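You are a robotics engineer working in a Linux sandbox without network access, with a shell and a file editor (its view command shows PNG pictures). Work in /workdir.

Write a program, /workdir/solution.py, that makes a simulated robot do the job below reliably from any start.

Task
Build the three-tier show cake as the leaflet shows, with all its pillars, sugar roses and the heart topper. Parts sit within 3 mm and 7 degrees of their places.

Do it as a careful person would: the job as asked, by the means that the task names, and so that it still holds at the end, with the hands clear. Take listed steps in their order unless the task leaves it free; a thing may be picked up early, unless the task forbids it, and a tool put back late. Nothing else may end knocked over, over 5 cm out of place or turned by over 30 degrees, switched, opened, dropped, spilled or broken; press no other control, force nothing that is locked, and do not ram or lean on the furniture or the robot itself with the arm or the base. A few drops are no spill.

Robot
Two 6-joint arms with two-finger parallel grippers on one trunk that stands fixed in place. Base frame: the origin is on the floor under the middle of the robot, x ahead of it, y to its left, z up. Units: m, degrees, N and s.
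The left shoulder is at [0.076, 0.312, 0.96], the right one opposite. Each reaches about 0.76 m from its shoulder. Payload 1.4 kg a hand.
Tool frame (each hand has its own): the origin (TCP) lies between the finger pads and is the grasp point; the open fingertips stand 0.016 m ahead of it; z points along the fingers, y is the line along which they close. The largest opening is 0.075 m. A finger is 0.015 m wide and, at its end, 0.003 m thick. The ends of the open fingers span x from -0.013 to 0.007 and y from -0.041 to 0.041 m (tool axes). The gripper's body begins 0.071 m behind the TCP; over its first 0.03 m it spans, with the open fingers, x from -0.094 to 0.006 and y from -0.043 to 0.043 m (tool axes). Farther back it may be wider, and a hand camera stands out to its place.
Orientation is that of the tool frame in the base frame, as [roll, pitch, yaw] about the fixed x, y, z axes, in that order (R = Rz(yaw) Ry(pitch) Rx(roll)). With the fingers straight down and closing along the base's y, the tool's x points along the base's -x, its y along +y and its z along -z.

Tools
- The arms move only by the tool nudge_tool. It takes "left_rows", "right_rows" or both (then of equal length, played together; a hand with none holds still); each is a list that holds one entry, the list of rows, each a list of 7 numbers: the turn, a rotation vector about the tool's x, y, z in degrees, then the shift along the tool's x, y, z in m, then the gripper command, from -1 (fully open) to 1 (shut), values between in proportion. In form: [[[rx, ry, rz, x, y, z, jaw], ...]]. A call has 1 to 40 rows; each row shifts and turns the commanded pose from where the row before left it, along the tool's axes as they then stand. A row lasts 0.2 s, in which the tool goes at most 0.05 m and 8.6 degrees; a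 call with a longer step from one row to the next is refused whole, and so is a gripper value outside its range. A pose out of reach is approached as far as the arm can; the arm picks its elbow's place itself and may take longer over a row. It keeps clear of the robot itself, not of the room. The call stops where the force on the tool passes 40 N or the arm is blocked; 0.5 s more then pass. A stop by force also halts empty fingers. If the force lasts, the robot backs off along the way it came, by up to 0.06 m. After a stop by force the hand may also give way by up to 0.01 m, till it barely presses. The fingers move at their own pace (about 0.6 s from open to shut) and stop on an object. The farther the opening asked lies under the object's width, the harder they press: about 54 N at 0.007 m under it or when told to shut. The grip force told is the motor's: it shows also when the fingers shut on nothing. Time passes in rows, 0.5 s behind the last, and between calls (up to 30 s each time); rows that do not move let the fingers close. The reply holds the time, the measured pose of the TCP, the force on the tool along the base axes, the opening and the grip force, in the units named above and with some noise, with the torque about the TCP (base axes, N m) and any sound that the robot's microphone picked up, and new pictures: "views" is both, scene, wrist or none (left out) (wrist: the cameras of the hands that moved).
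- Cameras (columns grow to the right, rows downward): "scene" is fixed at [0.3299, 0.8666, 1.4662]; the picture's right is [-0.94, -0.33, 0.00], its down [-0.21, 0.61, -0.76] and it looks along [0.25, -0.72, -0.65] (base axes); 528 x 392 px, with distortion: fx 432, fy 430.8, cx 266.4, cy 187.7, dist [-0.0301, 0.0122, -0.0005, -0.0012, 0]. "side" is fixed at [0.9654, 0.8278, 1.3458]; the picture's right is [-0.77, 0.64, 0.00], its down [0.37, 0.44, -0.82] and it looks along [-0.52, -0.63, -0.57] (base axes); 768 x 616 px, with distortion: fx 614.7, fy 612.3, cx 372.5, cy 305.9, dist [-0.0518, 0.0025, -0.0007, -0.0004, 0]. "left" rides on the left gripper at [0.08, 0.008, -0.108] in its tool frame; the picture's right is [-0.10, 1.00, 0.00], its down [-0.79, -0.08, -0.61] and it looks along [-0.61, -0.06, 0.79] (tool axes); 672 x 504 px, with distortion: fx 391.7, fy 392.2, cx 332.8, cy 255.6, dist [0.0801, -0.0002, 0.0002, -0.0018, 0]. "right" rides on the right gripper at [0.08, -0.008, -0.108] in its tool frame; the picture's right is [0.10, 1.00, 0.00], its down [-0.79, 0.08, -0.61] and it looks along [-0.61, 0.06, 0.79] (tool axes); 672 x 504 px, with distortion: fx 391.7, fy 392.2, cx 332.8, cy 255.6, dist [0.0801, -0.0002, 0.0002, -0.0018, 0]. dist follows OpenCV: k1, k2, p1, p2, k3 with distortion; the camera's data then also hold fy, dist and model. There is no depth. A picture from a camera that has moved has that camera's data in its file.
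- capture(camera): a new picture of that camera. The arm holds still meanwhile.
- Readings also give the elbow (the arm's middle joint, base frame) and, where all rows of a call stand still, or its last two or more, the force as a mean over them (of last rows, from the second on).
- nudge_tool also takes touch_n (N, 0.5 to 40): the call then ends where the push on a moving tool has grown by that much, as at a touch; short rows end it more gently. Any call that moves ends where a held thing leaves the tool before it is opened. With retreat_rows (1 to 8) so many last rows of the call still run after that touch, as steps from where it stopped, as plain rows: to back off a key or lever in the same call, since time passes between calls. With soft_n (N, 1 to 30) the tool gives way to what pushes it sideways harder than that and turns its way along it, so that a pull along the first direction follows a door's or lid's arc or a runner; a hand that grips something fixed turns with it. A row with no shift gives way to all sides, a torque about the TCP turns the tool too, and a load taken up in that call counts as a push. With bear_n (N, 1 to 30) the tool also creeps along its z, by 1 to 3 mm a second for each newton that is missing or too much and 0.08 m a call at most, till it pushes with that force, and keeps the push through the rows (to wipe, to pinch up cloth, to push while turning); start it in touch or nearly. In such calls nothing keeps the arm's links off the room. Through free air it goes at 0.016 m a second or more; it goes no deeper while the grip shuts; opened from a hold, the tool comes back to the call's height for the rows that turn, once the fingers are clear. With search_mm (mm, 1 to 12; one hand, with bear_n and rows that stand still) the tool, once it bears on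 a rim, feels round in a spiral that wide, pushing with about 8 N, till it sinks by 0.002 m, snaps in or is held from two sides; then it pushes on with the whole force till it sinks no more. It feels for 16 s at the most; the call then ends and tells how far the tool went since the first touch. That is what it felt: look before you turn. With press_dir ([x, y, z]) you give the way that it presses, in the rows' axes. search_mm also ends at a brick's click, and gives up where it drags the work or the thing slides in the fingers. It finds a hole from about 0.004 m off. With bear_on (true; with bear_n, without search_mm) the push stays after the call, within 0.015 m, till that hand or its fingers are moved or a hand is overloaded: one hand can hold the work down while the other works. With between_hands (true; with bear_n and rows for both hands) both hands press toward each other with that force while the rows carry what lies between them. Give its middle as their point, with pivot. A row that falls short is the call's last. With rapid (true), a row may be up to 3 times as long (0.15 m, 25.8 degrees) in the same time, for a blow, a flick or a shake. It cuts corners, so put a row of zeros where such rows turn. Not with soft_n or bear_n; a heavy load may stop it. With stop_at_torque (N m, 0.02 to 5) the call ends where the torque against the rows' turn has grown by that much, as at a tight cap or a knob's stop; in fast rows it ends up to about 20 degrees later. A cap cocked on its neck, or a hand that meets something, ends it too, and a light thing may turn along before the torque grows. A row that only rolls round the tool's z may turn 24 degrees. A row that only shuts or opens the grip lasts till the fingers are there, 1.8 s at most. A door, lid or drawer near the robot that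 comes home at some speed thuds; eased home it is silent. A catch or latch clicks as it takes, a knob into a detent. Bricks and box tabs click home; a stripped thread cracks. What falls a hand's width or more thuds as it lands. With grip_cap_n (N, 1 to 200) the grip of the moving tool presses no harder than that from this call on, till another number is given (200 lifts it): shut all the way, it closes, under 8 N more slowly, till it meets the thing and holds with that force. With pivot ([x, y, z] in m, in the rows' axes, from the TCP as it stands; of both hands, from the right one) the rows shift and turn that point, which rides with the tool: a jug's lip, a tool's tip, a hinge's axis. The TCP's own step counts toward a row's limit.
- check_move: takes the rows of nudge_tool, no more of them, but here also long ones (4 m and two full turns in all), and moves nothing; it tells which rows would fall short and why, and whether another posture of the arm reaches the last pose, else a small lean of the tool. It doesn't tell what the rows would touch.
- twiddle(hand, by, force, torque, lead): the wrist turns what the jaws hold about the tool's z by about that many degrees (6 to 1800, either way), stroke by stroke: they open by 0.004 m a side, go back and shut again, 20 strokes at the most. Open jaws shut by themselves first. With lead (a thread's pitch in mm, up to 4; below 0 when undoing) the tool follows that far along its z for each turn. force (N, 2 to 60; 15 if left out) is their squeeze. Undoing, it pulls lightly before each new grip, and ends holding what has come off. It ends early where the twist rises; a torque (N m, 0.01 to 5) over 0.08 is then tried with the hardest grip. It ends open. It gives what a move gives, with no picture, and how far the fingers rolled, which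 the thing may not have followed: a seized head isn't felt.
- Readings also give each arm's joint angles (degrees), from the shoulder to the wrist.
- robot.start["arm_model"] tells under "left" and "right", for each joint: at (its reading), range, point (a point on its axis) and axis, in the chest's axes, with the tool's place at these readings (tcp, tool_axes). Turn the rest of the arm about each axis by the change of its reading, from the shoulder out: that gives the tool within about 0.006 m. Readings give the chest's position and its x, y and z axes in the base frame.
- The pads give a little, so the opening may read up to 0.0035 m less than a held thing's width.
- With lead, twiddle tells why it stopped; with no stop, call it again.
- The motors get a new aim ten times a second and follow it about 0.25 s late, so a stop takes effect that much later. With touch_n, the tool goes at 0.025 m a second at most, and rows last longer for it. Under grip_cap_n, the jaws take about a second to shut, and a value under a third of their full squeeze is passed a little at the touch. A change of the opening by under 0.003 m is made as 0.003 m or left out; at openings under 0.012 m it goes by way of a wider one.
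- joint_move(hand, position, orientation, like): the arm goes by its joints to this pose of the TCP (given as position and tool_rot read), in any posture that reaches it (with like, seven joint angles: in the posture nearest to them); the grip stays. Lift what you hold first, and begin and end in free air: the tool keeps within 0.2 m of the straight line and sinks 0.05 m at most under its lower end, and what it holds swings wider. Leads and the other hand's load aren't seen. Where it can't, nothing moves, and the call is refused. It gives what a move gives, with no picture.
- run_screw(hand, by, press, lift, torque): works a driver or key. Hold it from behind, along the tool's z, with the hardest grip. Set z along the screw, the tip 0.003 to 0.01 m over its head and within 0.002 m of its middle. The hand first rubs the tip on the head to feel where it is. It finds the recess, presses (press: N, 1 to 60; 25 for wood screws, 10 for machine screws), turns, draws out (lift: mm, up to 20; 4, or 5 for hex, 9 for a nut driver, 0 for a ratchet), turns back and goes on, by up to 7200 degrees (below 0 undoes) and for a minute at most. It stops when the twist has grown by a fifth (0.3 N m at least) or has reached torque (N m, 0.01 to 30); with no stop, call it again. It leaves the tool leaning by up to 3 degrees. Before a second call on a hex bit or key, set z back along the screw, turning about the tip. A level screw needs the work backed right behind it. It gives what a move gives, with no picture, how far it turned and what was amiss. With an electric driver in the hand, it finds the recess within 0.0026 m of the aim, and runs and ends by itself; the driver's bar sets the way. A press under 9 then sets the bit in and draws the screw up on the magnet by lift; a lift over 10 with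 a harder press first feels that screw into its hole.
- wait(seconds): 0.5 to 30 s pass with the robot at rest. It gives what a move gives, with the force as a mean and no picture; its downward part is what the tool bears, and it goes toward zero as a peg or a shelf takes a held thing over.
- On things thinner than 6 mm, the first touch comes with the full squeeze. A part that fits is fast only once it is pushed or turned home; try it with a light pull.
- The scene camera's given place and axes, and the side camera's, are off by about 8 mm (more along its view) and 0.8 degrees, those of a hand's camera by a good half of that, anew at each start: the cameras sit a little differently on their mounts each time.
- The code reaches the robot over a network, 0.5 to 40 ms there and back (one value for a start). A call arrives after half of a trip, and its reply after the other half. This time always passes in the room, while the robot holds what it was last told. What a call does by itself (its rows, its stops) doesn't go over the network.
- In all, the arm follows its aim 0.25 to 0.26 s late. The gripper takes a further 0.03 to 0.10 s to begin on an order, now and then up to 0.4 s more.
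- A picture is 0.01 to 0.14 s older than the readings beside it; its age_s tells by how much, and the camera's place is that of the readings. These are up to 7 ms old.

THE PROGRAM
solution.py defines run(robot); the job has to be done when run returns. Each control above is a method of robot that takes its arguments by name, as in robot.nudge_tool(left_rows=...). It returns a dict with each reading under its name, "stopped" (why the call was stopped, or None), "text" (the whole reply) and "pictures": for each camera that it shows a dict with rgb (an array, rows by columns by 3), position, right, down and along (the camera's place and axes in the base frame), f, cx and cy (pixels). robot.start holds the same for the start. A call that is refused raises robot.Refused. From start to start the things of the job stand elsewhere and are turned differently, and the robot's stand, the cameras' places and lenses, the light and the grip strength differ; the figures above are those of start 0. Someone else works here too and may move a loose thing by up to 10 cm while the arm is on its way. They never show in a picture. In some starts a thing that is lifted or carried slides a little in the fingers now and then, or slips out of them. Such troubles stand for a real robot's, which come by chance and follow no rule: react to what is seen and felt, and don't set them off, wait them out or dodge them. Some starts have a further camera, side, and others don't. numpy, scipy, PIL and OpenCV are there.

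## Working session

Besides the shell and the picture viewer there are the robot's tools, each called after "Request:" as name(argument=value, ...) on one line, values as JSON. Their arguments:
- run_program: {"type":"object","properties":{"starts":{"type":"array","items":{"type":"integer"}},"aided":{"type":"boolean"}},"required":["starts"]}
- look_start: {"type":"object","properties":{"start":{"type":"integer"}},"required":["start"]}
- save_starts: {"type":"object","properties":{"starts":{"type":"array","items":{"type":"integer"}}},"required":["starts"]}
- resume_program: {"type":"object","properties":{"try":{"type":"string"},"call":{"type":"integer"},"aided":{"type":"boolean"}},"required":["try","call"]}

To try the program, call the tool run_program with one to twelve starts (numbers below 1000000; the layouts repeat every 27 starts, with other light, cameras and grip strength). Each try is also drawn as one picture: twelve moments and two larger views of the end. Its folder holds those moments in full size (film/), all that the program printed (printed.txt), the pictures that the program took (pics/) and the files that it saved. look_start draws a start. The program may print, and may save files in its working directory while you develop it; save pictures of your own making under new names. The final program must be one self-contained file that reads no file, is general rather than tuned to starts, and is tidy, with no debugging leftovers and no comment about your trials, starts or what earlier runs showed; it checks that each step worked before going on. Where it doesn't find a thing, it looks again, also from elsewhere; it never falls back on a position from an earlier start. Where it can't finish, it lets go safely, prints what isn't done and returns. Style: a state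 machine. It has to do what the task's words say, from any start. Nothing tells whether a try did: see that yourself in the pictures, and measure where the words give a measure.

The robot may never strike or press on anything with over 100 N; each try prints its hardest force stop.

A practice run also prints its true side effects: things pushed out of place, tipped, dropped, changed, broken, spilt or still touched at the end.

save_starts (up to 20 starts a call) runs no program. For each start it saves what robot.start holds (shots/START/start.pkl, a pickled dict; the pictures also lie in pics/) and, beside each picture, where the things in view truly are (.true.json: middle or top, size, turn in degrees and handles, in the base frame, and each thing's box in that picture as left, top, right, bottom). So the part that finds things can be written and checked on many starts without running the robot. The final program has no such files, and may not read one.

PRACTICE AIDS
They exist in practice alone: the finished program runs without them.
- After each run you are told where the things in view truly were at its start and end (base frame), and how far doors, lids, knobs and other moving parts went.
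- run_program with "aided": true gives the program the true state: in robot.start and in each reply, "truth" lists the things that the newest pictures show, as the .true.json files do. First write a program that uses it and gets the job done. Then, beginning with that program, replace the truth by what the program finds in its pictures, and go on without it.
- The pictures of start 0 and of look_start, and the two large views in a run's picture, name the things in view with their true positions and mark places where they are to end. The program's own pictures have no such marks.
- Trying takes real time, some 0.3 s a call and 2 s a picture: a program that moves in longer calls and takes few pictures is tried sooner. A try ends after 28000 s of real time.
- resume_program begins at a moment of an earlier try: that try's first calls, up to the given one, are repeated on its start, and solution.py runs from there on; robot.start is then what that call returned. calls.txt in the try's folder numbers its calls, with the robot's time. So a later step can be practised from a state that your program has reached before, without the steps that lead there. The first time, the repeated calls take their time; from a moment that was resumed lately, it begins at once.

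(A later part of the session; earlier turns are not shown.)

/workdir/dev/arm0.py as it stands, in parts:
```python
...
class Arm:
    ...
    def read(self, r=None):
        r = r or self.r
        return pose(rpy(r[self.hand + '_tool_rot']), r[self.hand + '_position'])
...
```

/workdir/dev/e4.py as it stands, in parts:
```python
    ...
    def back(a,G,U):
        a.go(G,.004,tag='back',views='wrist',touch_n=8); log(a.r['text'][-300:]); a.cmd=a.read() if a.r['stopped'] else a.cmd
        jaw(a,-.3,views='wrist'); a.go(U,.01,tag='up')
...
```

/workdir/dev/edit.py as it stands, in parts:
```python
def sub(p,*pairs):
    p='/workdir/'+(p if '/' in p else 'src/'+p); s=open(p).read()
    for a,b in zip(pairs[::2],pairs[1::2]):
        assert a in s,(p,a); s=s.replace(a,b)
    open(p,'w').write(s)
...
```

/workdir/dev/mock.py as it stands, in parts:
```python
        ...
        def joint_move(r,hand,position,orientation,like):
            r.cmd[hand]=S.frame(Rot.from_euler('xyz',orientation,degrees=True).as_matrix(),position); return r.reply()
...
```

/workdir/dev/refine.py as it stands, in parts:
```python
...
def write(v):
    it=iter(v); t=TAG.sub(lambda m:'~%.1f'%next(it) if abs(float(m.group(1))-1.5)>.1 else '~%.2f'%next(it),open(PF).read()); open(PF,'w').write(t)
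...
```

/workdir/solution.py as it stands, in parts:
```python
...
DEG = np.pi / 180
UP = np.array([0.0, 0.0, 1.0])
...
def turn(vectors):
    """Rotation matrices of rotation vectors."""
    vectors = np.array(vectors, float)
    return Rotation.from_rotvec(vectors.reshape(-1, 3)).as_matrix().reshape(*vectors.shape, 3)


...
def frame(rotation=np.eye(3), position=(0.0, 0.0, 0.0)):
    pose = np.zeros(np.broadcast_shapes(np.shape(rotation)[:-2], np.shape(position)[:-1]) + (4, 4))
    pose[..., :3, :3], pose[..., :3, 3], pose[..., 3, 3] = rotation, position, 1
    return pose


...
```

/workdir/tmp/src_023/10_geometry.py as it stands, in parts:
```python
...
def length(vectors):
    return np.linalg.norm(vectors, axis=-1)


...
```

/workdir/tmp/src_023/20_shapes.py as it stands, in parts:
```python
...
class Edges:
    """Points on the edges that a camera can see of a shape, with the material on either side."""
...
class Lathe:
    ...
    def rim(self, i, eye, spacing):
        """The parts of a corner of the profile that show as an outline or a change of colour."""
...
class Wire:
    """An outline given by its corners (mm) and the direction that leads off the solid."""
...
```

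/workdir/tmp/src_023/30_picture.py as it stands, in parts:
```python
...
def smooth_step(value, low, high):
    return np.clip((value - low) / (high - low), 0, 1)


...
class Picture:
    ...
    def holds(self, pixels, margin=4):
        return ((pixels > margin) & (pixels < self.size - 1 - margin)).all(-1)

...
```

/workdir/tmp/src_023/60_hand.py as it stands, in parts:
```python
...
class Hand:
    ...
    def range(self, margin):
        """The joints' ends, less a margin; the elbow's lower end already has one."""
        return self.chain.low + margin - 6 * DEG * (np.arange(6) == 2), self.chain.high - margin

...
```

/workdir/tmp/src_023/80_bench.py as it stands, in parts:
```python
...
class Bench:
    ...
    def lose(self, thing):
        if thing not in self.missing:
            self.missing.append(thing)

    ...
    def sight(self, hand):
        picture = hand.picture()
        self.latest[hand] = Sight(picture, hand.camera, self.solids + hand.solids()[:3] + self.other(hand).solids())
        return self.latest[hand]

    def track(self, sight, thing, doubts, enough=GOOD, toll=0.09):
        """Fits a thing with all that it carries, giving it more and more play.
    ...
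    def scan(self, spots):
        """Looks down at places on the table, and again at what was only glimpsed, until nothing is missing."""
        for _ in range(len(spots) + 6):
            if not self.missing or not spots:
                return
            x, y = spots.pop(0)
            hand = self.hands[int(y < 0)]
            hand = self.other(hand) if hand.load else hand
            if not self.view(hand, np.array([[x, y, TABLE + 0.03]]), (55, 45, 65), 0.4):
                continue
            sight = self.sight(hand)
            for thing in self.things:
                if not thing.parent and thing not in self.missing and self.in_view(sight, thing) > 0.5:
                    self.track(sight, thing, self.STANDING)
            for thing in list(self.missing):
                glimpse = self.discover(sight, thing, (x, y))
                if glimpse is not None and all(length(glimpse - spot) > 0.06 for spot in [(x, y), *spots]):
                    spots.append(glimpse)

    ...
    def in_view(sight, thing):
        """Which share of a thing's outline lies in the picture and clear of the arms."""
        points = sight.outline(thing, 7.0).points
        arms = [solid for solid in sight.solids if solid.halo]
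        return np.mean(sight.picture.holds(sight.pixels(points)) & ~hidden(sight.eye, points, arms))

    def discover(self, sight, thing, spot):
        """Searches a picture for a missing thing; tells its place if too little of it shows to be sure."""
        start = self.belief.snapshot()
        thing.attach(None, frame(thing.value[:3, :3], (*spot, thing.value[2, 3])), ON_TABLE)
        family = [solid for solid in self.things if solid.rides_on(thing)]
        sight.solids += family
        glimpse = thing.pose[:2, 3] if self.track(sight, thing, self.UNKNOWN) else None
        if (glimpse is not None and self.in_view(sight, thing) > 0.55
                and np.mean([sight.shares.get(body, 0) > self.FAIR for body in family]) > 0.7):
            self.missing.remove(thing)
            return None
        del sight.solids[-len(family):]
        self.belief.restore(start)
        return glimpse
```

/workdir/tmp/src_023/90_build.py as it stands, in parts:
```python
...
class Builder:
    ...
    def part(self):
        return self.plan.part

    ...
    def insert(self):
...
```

```bash
cd /workdir && cat dev/edit.py && python3 - <<'EOF'
import re
p='src/80_bench.py'; s=open(p).read()
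old="""        if (glimpse is not None and self.in_view(sight, thing) > 0.55
                and np.mean([sight.shares.get(body, 0) > self.FAIR for body in family]) > 0.7):
"""
new="""        if glimpse is not None and self.in_view(sight, thing) > 0.55 and np.mean([*sight.shares.values()]) > self.GOOD:
"""
assert old in s; s=s.replace(old,new)
s=s.replace("""        for _ in range(len(spots) + 6):""","""        for _ in range(len(spots) + 8):""")
s=s.replace("all(length(glimpse - spot) > 0.06 for spot","all(length(glimpse - spot) > 0.03 for spot")
s=s.replace("tells its place if too little of it shows to be sure.","tells its place if it shows too little or too dimly to be sure.")
open(p,'w').write(s)
EOF
ls dev; sed -n 1,60p dev/lib.py
```

```text
def sub(p,*pairs):
    p='/workdir/'+(p if '/' in p else 'src/'+p); s=open(p).read()
    for a,b in zip(pairs[::2],pairs[1::2]):
        assert a in s,(p,a); s=s.replace(a,b)
    open(p,'w').write(s)
def cut(p,first,last,new):
    p='/workdir/'+(p if '/' in p else 'src/'+p); s=open(p).read(); a=s.index(first); b=s.index(last,a) if last else len(s)
    open(p,'w').write(s[:a]+new+s[b:])
arm0.py
armerr.py
armerr2.py
back1.py
back2.py
build.sh
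cal1.py
cal2.py
crop.py
disc.py
e1.py
e2.py
e3.py
e4.py
e5.py
edit.py
emu.py
fing0.py
fric.py
held.py
kin.py
leaf.py
lib.py
mock.py
mont.py
mount80.py
ov.py
plan1.py
plan10.py
plan2.py
plan3.py
plan4.py
plan5.py
plan6.py
plan7.py
plan8.py
plan9.py
q1.py
q10.py
q11.py
q12.py
q2.py
q3.py
q4.py
q5.py
q6.py
q7.py
q8.py
reach1.py
reach2.py
reach3.py
reach4.py
refine.py
refine2.py
refine3.py
rep.py
resume.py
scene.py
slid.py
snap.py
stiff.py
t1.py
t2.py
tail.sh
turnchk.py
util.py
why.py
wrap.py
import sys,re,glob,types,json,pickle,os
sys.path.insert(0,'/workdir/dev')
import numpy as np, cv2
from PIL import Image
from util import loadpic, grid, truth
TAG=re.compile(r'~(-?\d+\.\d+)')
def source(values=None, files=None):
    text=''.join(open(f).read() for f in files or sorted(glob.glob('/workdir/src/*.py')))
    it=iter(values) if values is not None else None
    return TAG.sub(lambda m: '(%r)'%float(next(it)) if it else m.group(1), text)
def load(values=None, files=None):
    m=types.ModuleType('sol'); exec(compile(source(values,files),'sol','exec'),m.__dict__); return m
def overlay(S,sight,bodies,zoom=1,box=None,flip=True,gamma=.7,spacing=5.0):
    im=(255*(sight.picture.rgb/255.)**gamma).astype(np.uint8)
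    im=cv2.resize(im,None,fx=zoom,fy=zoom,interpolation=cv2.INTER_CUBIC)
    for b in bodies:
        e=sight.edges(b,spacing)
        for p in sight.pixels(e.points):
            q=(p+.5)*zoom-.5; cv2.circle(im,(int(round(q[0]*4)),int(round(q[1]*4))),3,(0,255,0),-1,cv2.LINE_AA,2)
    if flip and im.shape[1]==int(672*zoom): im=im[::-1,::-1]
    if box: im=im[int(box[1]*zoom):int(box[3]*zoom),int(box[0]*zoom):int(box[2]*zoom)]
    return im
```

```bash
cd /workdir && for d in runs/01[5-9]* runs/02*; do [ -f $d/log.txt ] && awk -v d=$d '/^==/{st=$2} st=="survey" && /FAIL [0-9]+\.[0-9]+ [0-9r]/{print d, $0}' $d/log.txt; done | cut -c1-200 | head -20; echo; for d in runs/01[5-9]* runs/02*; do [ -f $d/log.txt ] && awk -v d=$d '/^==/{st=$2} st!="survey" && /FAIL/{print d, st, $0}' $d/log.txt; done | cut -c1-170 | grep -v start297 | head -40
```

```text
runs/015_start0 insert    pic30 R pink rose: FAIL 0.00 moved 0.0mm 0.0deg at [654.3, 94.5, 827.2] yaw 5.9 inhand [7.5, 0.1, 20.1] lean 0.2  0.0s
runs/015_start0 insert    pic41 L pink rose: FAIL 0.00 moved 0.0mm 0.0deg at [645.2, -40.7, 827.9] yaw -4.5 inhand [10.9, 0.0, 19.3] lean 0.1  0.0s
runs/015_start0 insert    pic52 L pink rose: FAIL 0.00 moved 0.0mm 0.0deg at [533.5, 35.7, 827.8] yaw -4.2 inhand [7.4, 0.0, 18.4] lean 0.2  0.0s
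runs/015_start0 insert    pic112 L yellow rose: FAIL 0.00 moved 0.0mm 0.0deg at [612.8, 31.6, 956.1] yaw 10.7 inhand [10.2, 0.1, 16.8] lean 0.4  0.0s
runs/015_start0 insert    pic123 R short pillar: FAIL 0.00 moved 0.0mm 0.0deg at [647.0, 27.9, 954.4] yaw 10.3 inhand [21.7, 0.5, 13.8] lean 0.5  0.0s
runs/015_start0 insert    pic134 R short pillar: FAIL 0.00 moved 0.0mm 0.0deg at [598.4, 62.5, 955.3] yaw -4.5 inhand [22.5, -0.4, 17.7] lean 0.6  0.0s
runs/015_start0 align    pic182 L large tier: FAIL 0.00 moved 0.0mm 0.0deg at [611.6, 30.5, 740.0] yaw -4.6  0.1s
runs/015_start1 insert    pic31 R pink rose: FAIL 0.00 moved 0.0mm 0.0deg at [633.9, 97.6, 826.1] yaw 1.2 inhand [5.2, -0.1, 20.0] lean 0.3  0.0s
runs/015_start1 insert    pic42 L pink rose: FAIL 0.00 moved 0.0mm 0.0deg at [636.9, -36.8, 827.5] yaw 1.2 inhand [10.3, -0.1, 19.4] lean 0.1  0.0s
runs/015_start1 insert    pic53 L pink rose: FAIL 0.00 moved 0.0mm 0.0deg at [518.6, 28.4, 827.3] yaw 1.1 inhand [8.7, 0.0, 20.7] lean 0.2  0.0s
runs/015_start1 insert    pic112 L yellow rose: FAIL 0.00 moved 0.0mm 0.0deg at [597.2, 29.9, 955.7] yaw 1.1 inhand [8.0, -0.1, 19.0] lean 0.5  0.0s
runs/015_start1 align    pic181 R large tier: FAIL 0.00 moved 0.0mm 0.0deg at [597.5, 30.5, 740.0] yaw 0.9  0.1s
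runs/015_start10 insert    pic25 L pink rose: FAIL 0.00 moved 0.0mm 0.0deg at [584.8, 103.2, 826.2] yaw -6.5 inhand [11.6, -0.0, 18.9] lean 0.1  0.0s
runs/015_start10 insert    pic38 L pink rose: FAIL 0.00 moved 0.0mm 0.0deg at [569.5, -31.1, 826.2] yaw -6.3 inhand [9.6, -0.4, 20.4] lean 0.2  0.0s
runs/015_start10 insert    pic55 L pink rose: FAIL 0.00 moved 0.0mm 0.0deg at [461.0, 48.7, 826.6] yaw -6.5 inhand [10.1, -0.0, 20.1] lean 0.3  0.0s
runs/015_start10 insert    pic122 R short pillar: FAIL 0.00 moved 0.0mm 0.0deg at [571.4, 35.9, 955.8] yaw -6.1 inhand [18.4, -0.2, 19.0] lean 0.6  0.0s
runs/015_start10 insert    pic146 R short pillar: FAIL 0.00 moved 0.0mm 0.0deg at [517.8, 12.2, 954.5] yaw -6.2 inhand [18.5, -0.3, 20.0] lean 0.2  0.0s
runs/015_start2 insert    pic28 L pink rose: FAIL 0.00 moved 0.0mm 0.0deg at [605.7, 97.2, 826.5] yaw 16.0 inhand [12.2, -0.0, 14.4] lean 0.3  0.0s
runs/015_start2 insert    pic43 L pink rose: FAIL 0.00 moved 0.0mm 0.0deg at [606.5, -38.3, 826.6] yaw 0.8 inhand [11.3, -0.1, 18.1] lean 0.2  0.0s
runs/015_start2 insert    pic54 L pink rose: FAIL 0.00 moved 0.0mm 0.0deg at [488.9, 27.1, 827.1] yaw 1.1 inhand [8.8, -0.4, 19.9] lean 0.3  0.0s
runs/015_start2 insert    pic112 L yellow rose: FAIL 0.00 moved 0.0mm 0.0deg at [568.1, 29.3, 953.9] yaw 1.3 inhand [9.3, -0.3, 20.0] lean 0.2  0.0s
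runs/015_start2 insert    pic123 R short pillar: FAIL 0.00 moved 0.0mm 0.0deg at [601.7, 29.6, 955.2] yaw 6.1 inhand [20.9, -0.2, 17.1] lean 0.3  0.0s
runs/015_start2 insert    pic134 R short pillar: FAIL 0.00 moved 0.0mm 0.0deg at [550.4, 57.8, 955.1] yaw 0.9 inhand [20.5, 0.0, 20.3] lean 0.3  0.0s
runs/015_start2 insert    pic145 R short pillar: FAIL 0.00 moved 0.0mm 0.0deg at [552.3, -1.1, 955.2] yaw 1.1 inhand [20.9, 0.3, 14.7] lean 0.2  0.0s
runs/015_start2 align    pic181 R large tier: FAIL 0.00 moved 0.0mm 0.0deg at [568.0, 29.3, 740.0] yaw 1.4  0.1s
runs/015_start20 insert    pic25 L pink rose: FAIL 0.00 moved 0.0mm 0.0deg at [584.8, 96.7, 826.9] yaw -4.0 inhand [9.5, 0.1, 20.4] lean 0.1  0.0s
runs/015_start20 insert    pic36 L pink rose: FAIL 0.00 moved 0.0mm 0.0deg at [576.7, -37.9, 826.0] yaw -3.7 inhand [8.4, -0.2, 20.9] lean 0.4  0.0s
runs/015_start20 insert    pic47 L pink rose: FAIL 0.00 moved 0.0mm 0.0deg at [464.0, 36.6, 826.5] yaw -3.7 inhand [8.1, -0.3, 20.0] lean 0.2  0.0s
runs/015_start20 insert    pic111 L yellow rose: FAIL 0.00 moved 0.0mm 0.0deg at [543.1, 30.0, 954.6] yaw -3.9 inhand [12.1, -0.3, 19.0] lean 0.1  0.0s
runs/015_start20 insert    pic122 R short pillar: FAIL 0.00 moved 0.0mm 0.0deg at [576.1, 28.9, 955.3] yaw -3.5 inhand [18.7, -0.1, 18.3] lean 0.4  0.0s
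runs/015_start20 insert    pic144 R short pillar: FAIL 0.00 moved 0.0mm 0.0deg at [522.9, 2.5, 955.3] yaw -3.8 inhand [19.5, -0.9, 16.6] lean 0.5  0.0s
runs/015_start20 align    pic176 R large tier: FAIL 0.00 moved 0.0mm 0.0deg at [541.8, 31.1, 740.0] yaw -3.2  0.1s
runs/015_start7 insert    pic26 R pink rose: FAIL 0.00 moved 0.0mm 0.0deg at [630.7, 92.6, 827.3] yaw -0.8 inhand [8.5, 0.1, 19.4] lean 0.1  0.0s
runs/015_start7 insert    pic37 L pink rose: FAIL 0.00 moved 0.0mm 0.0deg at [630.2, -42.2, 826.0] yaw -0.5 inhand [9.9, -0.2, 20.8] lean 0.0  0.0s
runs/015_start7 insert    pic50 L pink rose: FAIL 0.00 moved 0.0mm 0.0deg at [513.3, 25.4, 827.1] yaw -0.5 inhand [7.2, -0.3, 22.2] lean 0.3  0.0s
runs/015_start7 insert    pic110 L yellow rose: FAIL 0.00 moved 0.0mm 0.0deg at [591.0, 24.9, 954.6] yaw -0.1 inhand [12.6, -0.0, 19.7] lean 0.4  0.0s
runs/015_start7 insert    pic121 R short pillar: FAIL 0.00 moved 0.0mm 0.0deg at [626.7, 25.5, 955.2] yaw 19.9 inhand [19.9, 0.5, 15.0] lean 0.5  0.0s
runs/015_start7 align    pic177 R large tier: FAIL 0.00 moved 0.0mm 0.0deg at [591.5, 25.3, 740.0] yaw -0.4  0.1s
runs/016_start16 align    pic128 L short pillar: FAIL 0.47 0.52 0.32 moved 0.0mm 0.0deg at [649.7, 33.8, 999.9] yaw 11.3 inhand [24.1, 0.4, 11.4] lean 0.5 [('short pillar
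runs/016_start16 align    pic130 L short pillar: FAIL 0.49 0.59 0.36 moved 0.0mm 0.0deg at [647.5, 31.0, 987.2] yaw 11.6 inhand [24.0, 0.4, 11.5] lean 0.3 [('short pillar
```

```bash
cd /workdir && python3 - <<'EOF'
import sys; sys.path.insert(0,'dev')
from edit import *
sub('80_bench.py',"""                if not thing.parent and thing not in self.missing and self.in_view(sight, thing) > 0.5:
                    self.track(sight, thing, self.STANDING)
""","""                due = not thing.parent and thing not in self.missing and self.in_view(sight, thing) > 0.5
                if due and self.track(sight, thing, self.STANDING) is False:
                    self.lose(thing)
""")
EOF
awk 'length>128{print FILENAME": "FNR": "$0}' src/*.py; cat dev/build.sh; sed -n 1,200p dev/mock.py
```

```text
src/20_shapes.py: 108:             pieces.append(Edges(points + self.centre, np.cross(UP, radial), -radial, self.material, 'dark', 0.0, self.label)[shows])
src/25_parts.py: 77:     rows = width / 26 * np.array([(0, 2.5), (~8.0, ~2.8), (~12.1, ~5.9), (~13.5, ~13.2), (~12.4, ~15.4), (~4.6, ~19.4), (0, 18.5)])
src/25_parts.py: 101:     surfaces = [Wire('back', back[:3 + barred] * flip, (0, side, 0.3), 'finger'), Wire('far', far * flip, (-1, -side, 1), 'finger'),
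src/30_picture.py: 94:                     * smooth_step(yellow, 0.55, 0.28) * (0.6 + 0.4 * smooth_step(bright - cv2.blur(bright, (61, 61)), -0.1, 0.4)))
src/55_things.py: 172:         dip, pivot = frame(turn(np.outer(dips * DEG, (0, 1, 0)))), holds[:, :3, 3] + np.outer(rim, (1, 0, 0)) - self.height / 2 * UP
src/60_hand.py: 151:             reply = self.robot.joint_move(hand=self.side, position=aim[:3, 3].tolist(), like=np.insert(angles / DEG, 2, 0).tolist(),
src/90_build.py: 120:         parts = [seat.part] if seat.part else [part for part in bench.parts if part.name == seat.name and part.seat in part.homes]
src/90_build.py: 275:         for hand, elevations in [(hand, None) for hand in self.eyes] + [(self.watcher, (35, 45, 25)), (self.hand, (15, 25, 35))]:
#!/bin/bash
# build.sh [extra files]: concatenates src into solution.py (drops the ~ marks of fitted numbers)
cd /workdir; cat src/*.py "$@" | sed -E 's/~(-?[0-9]+\.[0-9]+)/\1/g' > solution.py
"""mock.py first last [dx dy [thing]] : kinematic mock robot, perception replaced by truth. WRAP=1 runs through the wrapper."""
import os; os.environ['OMP_NUM_THREADS']='1'; os.environ['OPENBLAS_NUM_THREADS']='1'
from scene import *
import time,traceback
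from scipy.spatial.transform import Rotation as Rot
WRAP=os.environ.get('WRAP')
def trial(s,shift=None,which='large tier'):
    os.chdir('/workdir'); S=load(); T=truth(s)
    if not any(t['name'].startswith('medium') for t in T) or not any(t['name'].startswith('small d') for t in T): return None
    true={dict(large='large tier',prack='pillar rack',frack='flower rack',medium='medium tier',small='small tier').get(k):p for k,p in poses(S,T)}
    if any(k not in true for k in('large tier','pillar rack','flower rack')): return None
    if shift is not None: true[which]=S.moved(true[which],(*shift,0))
    start=pickle.load(open(f'shots/{s}/start.pkl','rb')); B=[]; msgs=[]
    class Robot:
        Refused=KeyboardInterrupt
        def __init__(r):
            r.start=start; r.ch={h:S.Chain(start,h) for h in('left','right')}
            r.cmd={h:S.frame(Rot.from_euler('xyz',start[h+'_tool_rot'],degrees=True).as_matrix(),start[h+'_position']) for h in r.ch}
            r.q={h:r.ch[h].solve(r.cmd[h]) for h in r.ch}; r.gap={h:.075 for h in r.ch}; r.calls=0
            r.mount={h:S.inverse(r.cmd[h])@S.Picture(start['pictures'][h]).read_pose for h in r.ch}
        def reply(r,text=''):
            out=dict(stopped=None,text=text); r.calls+=1
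            for h in r.ch:
                P=r.ch[h].forward(r.q[h]); out.update({h+'_position':P[:3,3],h+'_tool_rot':Rot.from_matrix(P[:3,:3]).as_euler('xyz',degrees=True),h+'_finger_gap':r.gap[h]})
            return out
        def nudge_tool(r,views=None,grip_cap_n=None,touch_n=None,**kw):
            (key,(rows,)),=kw.items(); h=key[:-5]; hand=B[0].bench.hands[h=='right']; text=''; assert 0<len(rows)<=40
            for row in rows:
                assert S.length(np.array(row[:3]))<8.6 and S.length(np.array(row[3:6]))<.05,row
                r.cmd[h]=r.cmd[h]@S.frame(S.turn(np.radians(row[:3])),row[3:6]); q=r.ch[h].solve(r.cmd[h]); lo=r.ch[h].low-np.radians([0,0,11,0,0,0])
                if not (S.apart(r.ch[h].forward(q),r.cmd[h])[0]<5e-4 and (q>lo).all() and (q<r.ch[h].high).all()): text='out of reach'; r.cmd[h]=r.ch[h].forward(r.q[h]); break
                q=q-hand.sag(q); r.q[h]=np.clip(r.q[h],q-hand.FRICTION,q+hand.FRICTION)
            want=(1-rows[-1][6])/2*.075; r.gap[h]=want if want>.001 else B[0].part.width-.002
            if hand.load and B[0].plan.seat.parent is B[0].bench.large and B[0].now=='pull': true['large tier']=S.moved(true['large tier'],(hand.pose_at(r.q[h])@hand.load.value-true['large tier']@B[0].plan.seat.value)[:3,3]*(1,1,0))
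            return r.reply(text)
        def joint_move(r,hand,position,orientation,like):
            r.cmd[hand]=S.frame(Rot.from_euler('xyz',orientation,degrees=True).as_matrix(),position); return r.reply()
        def capture(r,camera):
            P=r.ch[camera].forward(r.q[camera])@r.mount[camera]
            return dict(pictures={camera:dict(start['pictures'][camera],position=P[:3,3],right=P[:3,0],down=P[:3,1],along=P[:3,2])})
    def track(self,sight,thing,doubts,*a):
        if thing.parent: return True
        old=thing.value; thing.value=true[thing.name].copy(); sight.shares={b:1. for b in self.things}
        if S.length(old[:2,3]-thing.value[:2,3])<.3 and sum(len(sight.edges(b).points) for b in self.things if b.rides_on(thing))>12: return True
        thing.value=old; return False
    S.Bench.track=track; S.Sight.fit=lambda self,b,**k:1.0
    init=S.Builder.__init__
    def new_init(self,robot): B.append(self); init(self,robot)
    S.Builder.__init__=new_init
    for n in('pull','release'):
        def g(self,f=getattr(S.Builder,n),n=n): self.now=n; msgs.append('pull') if n=='pull' else 0; return f(self)
        setattr(S.Builder,n,g)
    S.Builder.now=''; S.print=lambda *a,**k:print(*a,**k) if k else msgs.append(f'[{14-len(B[0].undone)}] '+' '.join(map(str,a))[-300:])
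    if WRAP:
        os.makedirs('tmp/mock',exist_ok=True); os.chdir('tmp/mock'); exec(open('/workdir/dev/wrap.py').read()+(open(f'/workdir/dev/{WRAP}.py').read() if WRAP!='1' else ''),S.__dict__)
    r=Robot(); t=time.time()
    try: S.run(r)
    except Exception: msgs.append(' '.join(traceback.format_exc().split('\n')[-4:]))
    return f'{s} {np.round(true[which][:2,3],3)} {r.calls} calls {time.time()-t:.0f}s: '+'; '.join(msgs)
if __name__=='__main__':
    for s in range(int(sys.argv[1]),int(sys.argv[2])):
        a=(np.array(sys.argv[3:5],float),*sys.argv[5:]) if len(sys.argv)>3 else ()
        print(trial(s,*a) or (s+27<40 and trial(s+27,*a)),flush=True)
```

```bash
cd /workdir && sed -n 104,109p src/20_shapes.py; sed -n 75,79p src/25_parts.py; sed -n 99,104p src/25_parts.py; sed -n 91,95p src/30_picture.py; sed -n 169,175p src/55_things.py; sed -n 149,153p src/60_hand.py
```

```text
            radial = np.c_[ring_of(1.0, np.arange(count) * 360 / count), np.zeros(count)]
            points = radius * radial - depth * UP
            exits = points + (eye - points) * depth / (eye[2] + depth)
            shows = np.linalg.norm(exits, axis=1) < self.mouth + (-0.3 * MM if depth else MM)
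            pieces.append(Edges(points + self.centre, np.cross(UP, radial), -radial, self.material, 'dark', 0.0, self.label)[shows])
        return pieces

def rose_shape(colour, width, loose):
    rows = width / 26 * np.array([(0, 2.5), (~8.0, ~2.8), (~12.1, ~5.9), (~13.5, ~13.2), (~12.4, ~15.4), (~4.6, ~19.4), (0, 18.5)])
    surfaces = [Lathe('bloom', [(*row, colour) for row in rows], blur=width / 26)] + [pin('white')] * loose
    bloom = Hull([(x, y, z) for r, z in rows[1:-1] for x, y in ring_of(r, range(0, 360, 45))])
    far = [(~-5.2, 0, ~14.4), (~-18.1, ~0.1, ~1.2), (~-48.7, ~2.2, ~-32.7)]
    flip = np.array([1.0, side, 1.0])
    surfaces = [Wire('back', back[:3 + barred] * flip, (0, side, 0.3), 'finger'), Wire('far', far * flip, (-1, -side, 1), 'finger'),
                Wire('tip', [(6, 0.7, ~14.3), (6, 2.5, ~14.7)] * flip, (0, 0, 1), 'finger')]
    if barred:
        surfaces.append(Wire('bar', [(7, -20, ~-64.5), (7, -3, ~-64.5)] * flip, (0, 0, 1), 'finger'))
            return smooth_step(cv2.medianBlur(np.uint8(bright * 40), 25) / 40 - bright, 0.05, 0.8)
        if material == 'white':
            return (smooth_step(red, -0.06, 0.01) * smooth_step(red, 0.25, 0.11) * smooth_step(yellow, -0.1, 0.02)
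                    * smooth_step(yellow, 0.55, 0.28) * (0.6 + 0.4 * smooth_step(bright - cv2.blur(bright, (61, 61)), -0.1, 0.4)))
        return smooth_step(np.hypot(red, 0.6 * (yellow - 0.03)), 0.22, 0.1) * (0.5 + 0.5 * smooth_step(bright, 5.0, 3.8))
        holds, dips = self.bites()
        rim = apply(inverse(holds), np.c_[ring_of(self.size[0] * MM, AZIMUTHS), 0 * AZIMUTHS])
        rim = np.where(off_finger(rim) < 0, rim[..., 2], 0).min(1)
        dip, pivot = frame(turn(np.outer(dips * DEG, (0, 1, 0)))), holds[:, :3, 3] + np.outer(rim, (1, 0, 0)) - self.height / 2 * UP
        grips = frame(position=pivot) @ dip @ frame(position=-pivot) @ holds
        above = apply(grips, [(0, 0, 15.5 * MM)])[:, 0, 2] + OPEN / 2 * np.cos(dips * DEG) - self.height
        room = above + (OPEN - self.height) / 2 / np.cos(dips * DEG)
        aim = self.aim_for(angles)
        try:
            reply = self.robot.joint_move(hand=self.side, position=aim[:3, 3].tolist(), like=np.insert(angles / DEG, 2, 0).tolist(),
                                          orientation=Rotation.from_matrix(aim[:3, :3]).as_euler('xyz', degrees=True).tolist())
        except self.robot.Refused:
```

```bash
cd /workdir && python3 - <<'EOF'
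import sys; sys.path.insert(0,'dev')
from edit import *
sub('20_shapes.py',"""            pieces.append(Edges(points + self.centre, np.cross(UP, radial), -radial, self.material, 'dark', 0.0, self.label)[shows])
""","""            rim = Edges(points + self.centre, np.cross(UP, radial), -radial, self.material, 'dark', 0.0, self.label)
            pieces.append(rim[shows])
""")
sub('25_parts.py',"""    surfaces = [Wire('back', back[:3 + barred] * flip, (0, side, 0.3), 'finger'), Wire('far', far * flip, (-1, -side, 1), 'finger'),
""","""    surfaces = [Wire('back', back[:3 + barred] * flip, (0, side, 0.3), 'finger'),
                Wire('far', far * flip, (-1, -side, 1), 'finger'),
""")
sub('30_picture.py',"""            return (smooth_step(red, -0.06, 0.01) * smooth_step(red, 0.25, 0.11) * smooth_step(yellow, -0.1, 0.02)
                    * smooth_step(yellow, 0.55, 0.28) * (0.6 + 0.4 * smooth_step(bright - cv2.blur(bright, (61, 61)), -0.1, 0.4)))
""","""            light = 0.6 + 0.4 * smooth_step(bright - cv2.blur(bright, (61, 61)), -0.1, 0.4)
            return (smooth_step(red, -0.06, 0.01) * smooth_step(red, 0.25, 0.11) * smooth_step(yellow, -0.1, 0.02)
                    * smooth_step(yellow, 0.55, 0.28) * light)
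""")
sub('55_things.py',"""        dip, pivot = frame(turn(np.outer(dips * DEG, (0, 1, 0)))), holds[:, :3, 3] + np.outer(rim, (1, 0, 0)) - self.height / 2 * UP
""","""        dip = frame(turn(np.outer(dips * DEG, (0, 1, 0))))
        pivot = holds[:, :3, 3] + np.outer(rim, (1, 0, 0)) - self.height / 2 * UP
""")
sub('60_hand.py',"""        try:
            reply = self.robot.joint_move(hand=self.side, position=aim[:3, 3].tolist(), like=np.insert(angles / DEG, 2, 0).tolist(),
                                          orientation=Rotation.from_matrix(aim[:3, :3]).as_euler('xyz', degrees=True).tolist())
""","""        orientation = Rotation.from_matrix(aim[:3, :3]).as_euler('xyz', degrees=True)
        try:
            reply = self.robot.joint_move(hand=self.side, position=aim[:3, 3].tolist(), orientation=orientation.tolist(),
                                          like=np.insert(angles / DEG, 2, 0).tolist())
""")
sub('90_build.py',"""        parts = [seat.part] if seat.part else [part for part in bench.parts if part.name == seat.name and part.seat in part.homes]
""","""        waiting = [part for part in bench.parts if part.name == seat.name and part.seat in part.homes]
        parts = [seat.part] if seat.part else waiting
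""","""        for hand, elevations in [(hand, None) for hand in self.eyes] + [(self.watcher, (35, 45, 25)), (self.hand, (15, 25, 35))]:
""","""        elsewhere = [(self.watcher, (35, 45, 25)), (self.hand, (15, 25, 35))]
        for hand, elevations in [(hand, None) for hand in self.eyes] + elsewhere:
""")
EOF
WRAP=1 python3 -u dev/mock.py 7 9 && dev/build.sh dev/wrap.py && cp -r src tmp/src_024 && python3 -c "import ast;ast.parse(open('solution.py').read())"
```

```text
7 [0.596 0.026] 283 calls 107s: [14] the cake is built; [14] placed 14/14, 470 calls, 187 pictures, 107 s
8 [0.606 0.017] 285 calls 110s: [14] the cake is built; [14] placed 14/14, 473 calls, 188 pictures, 110 s
```

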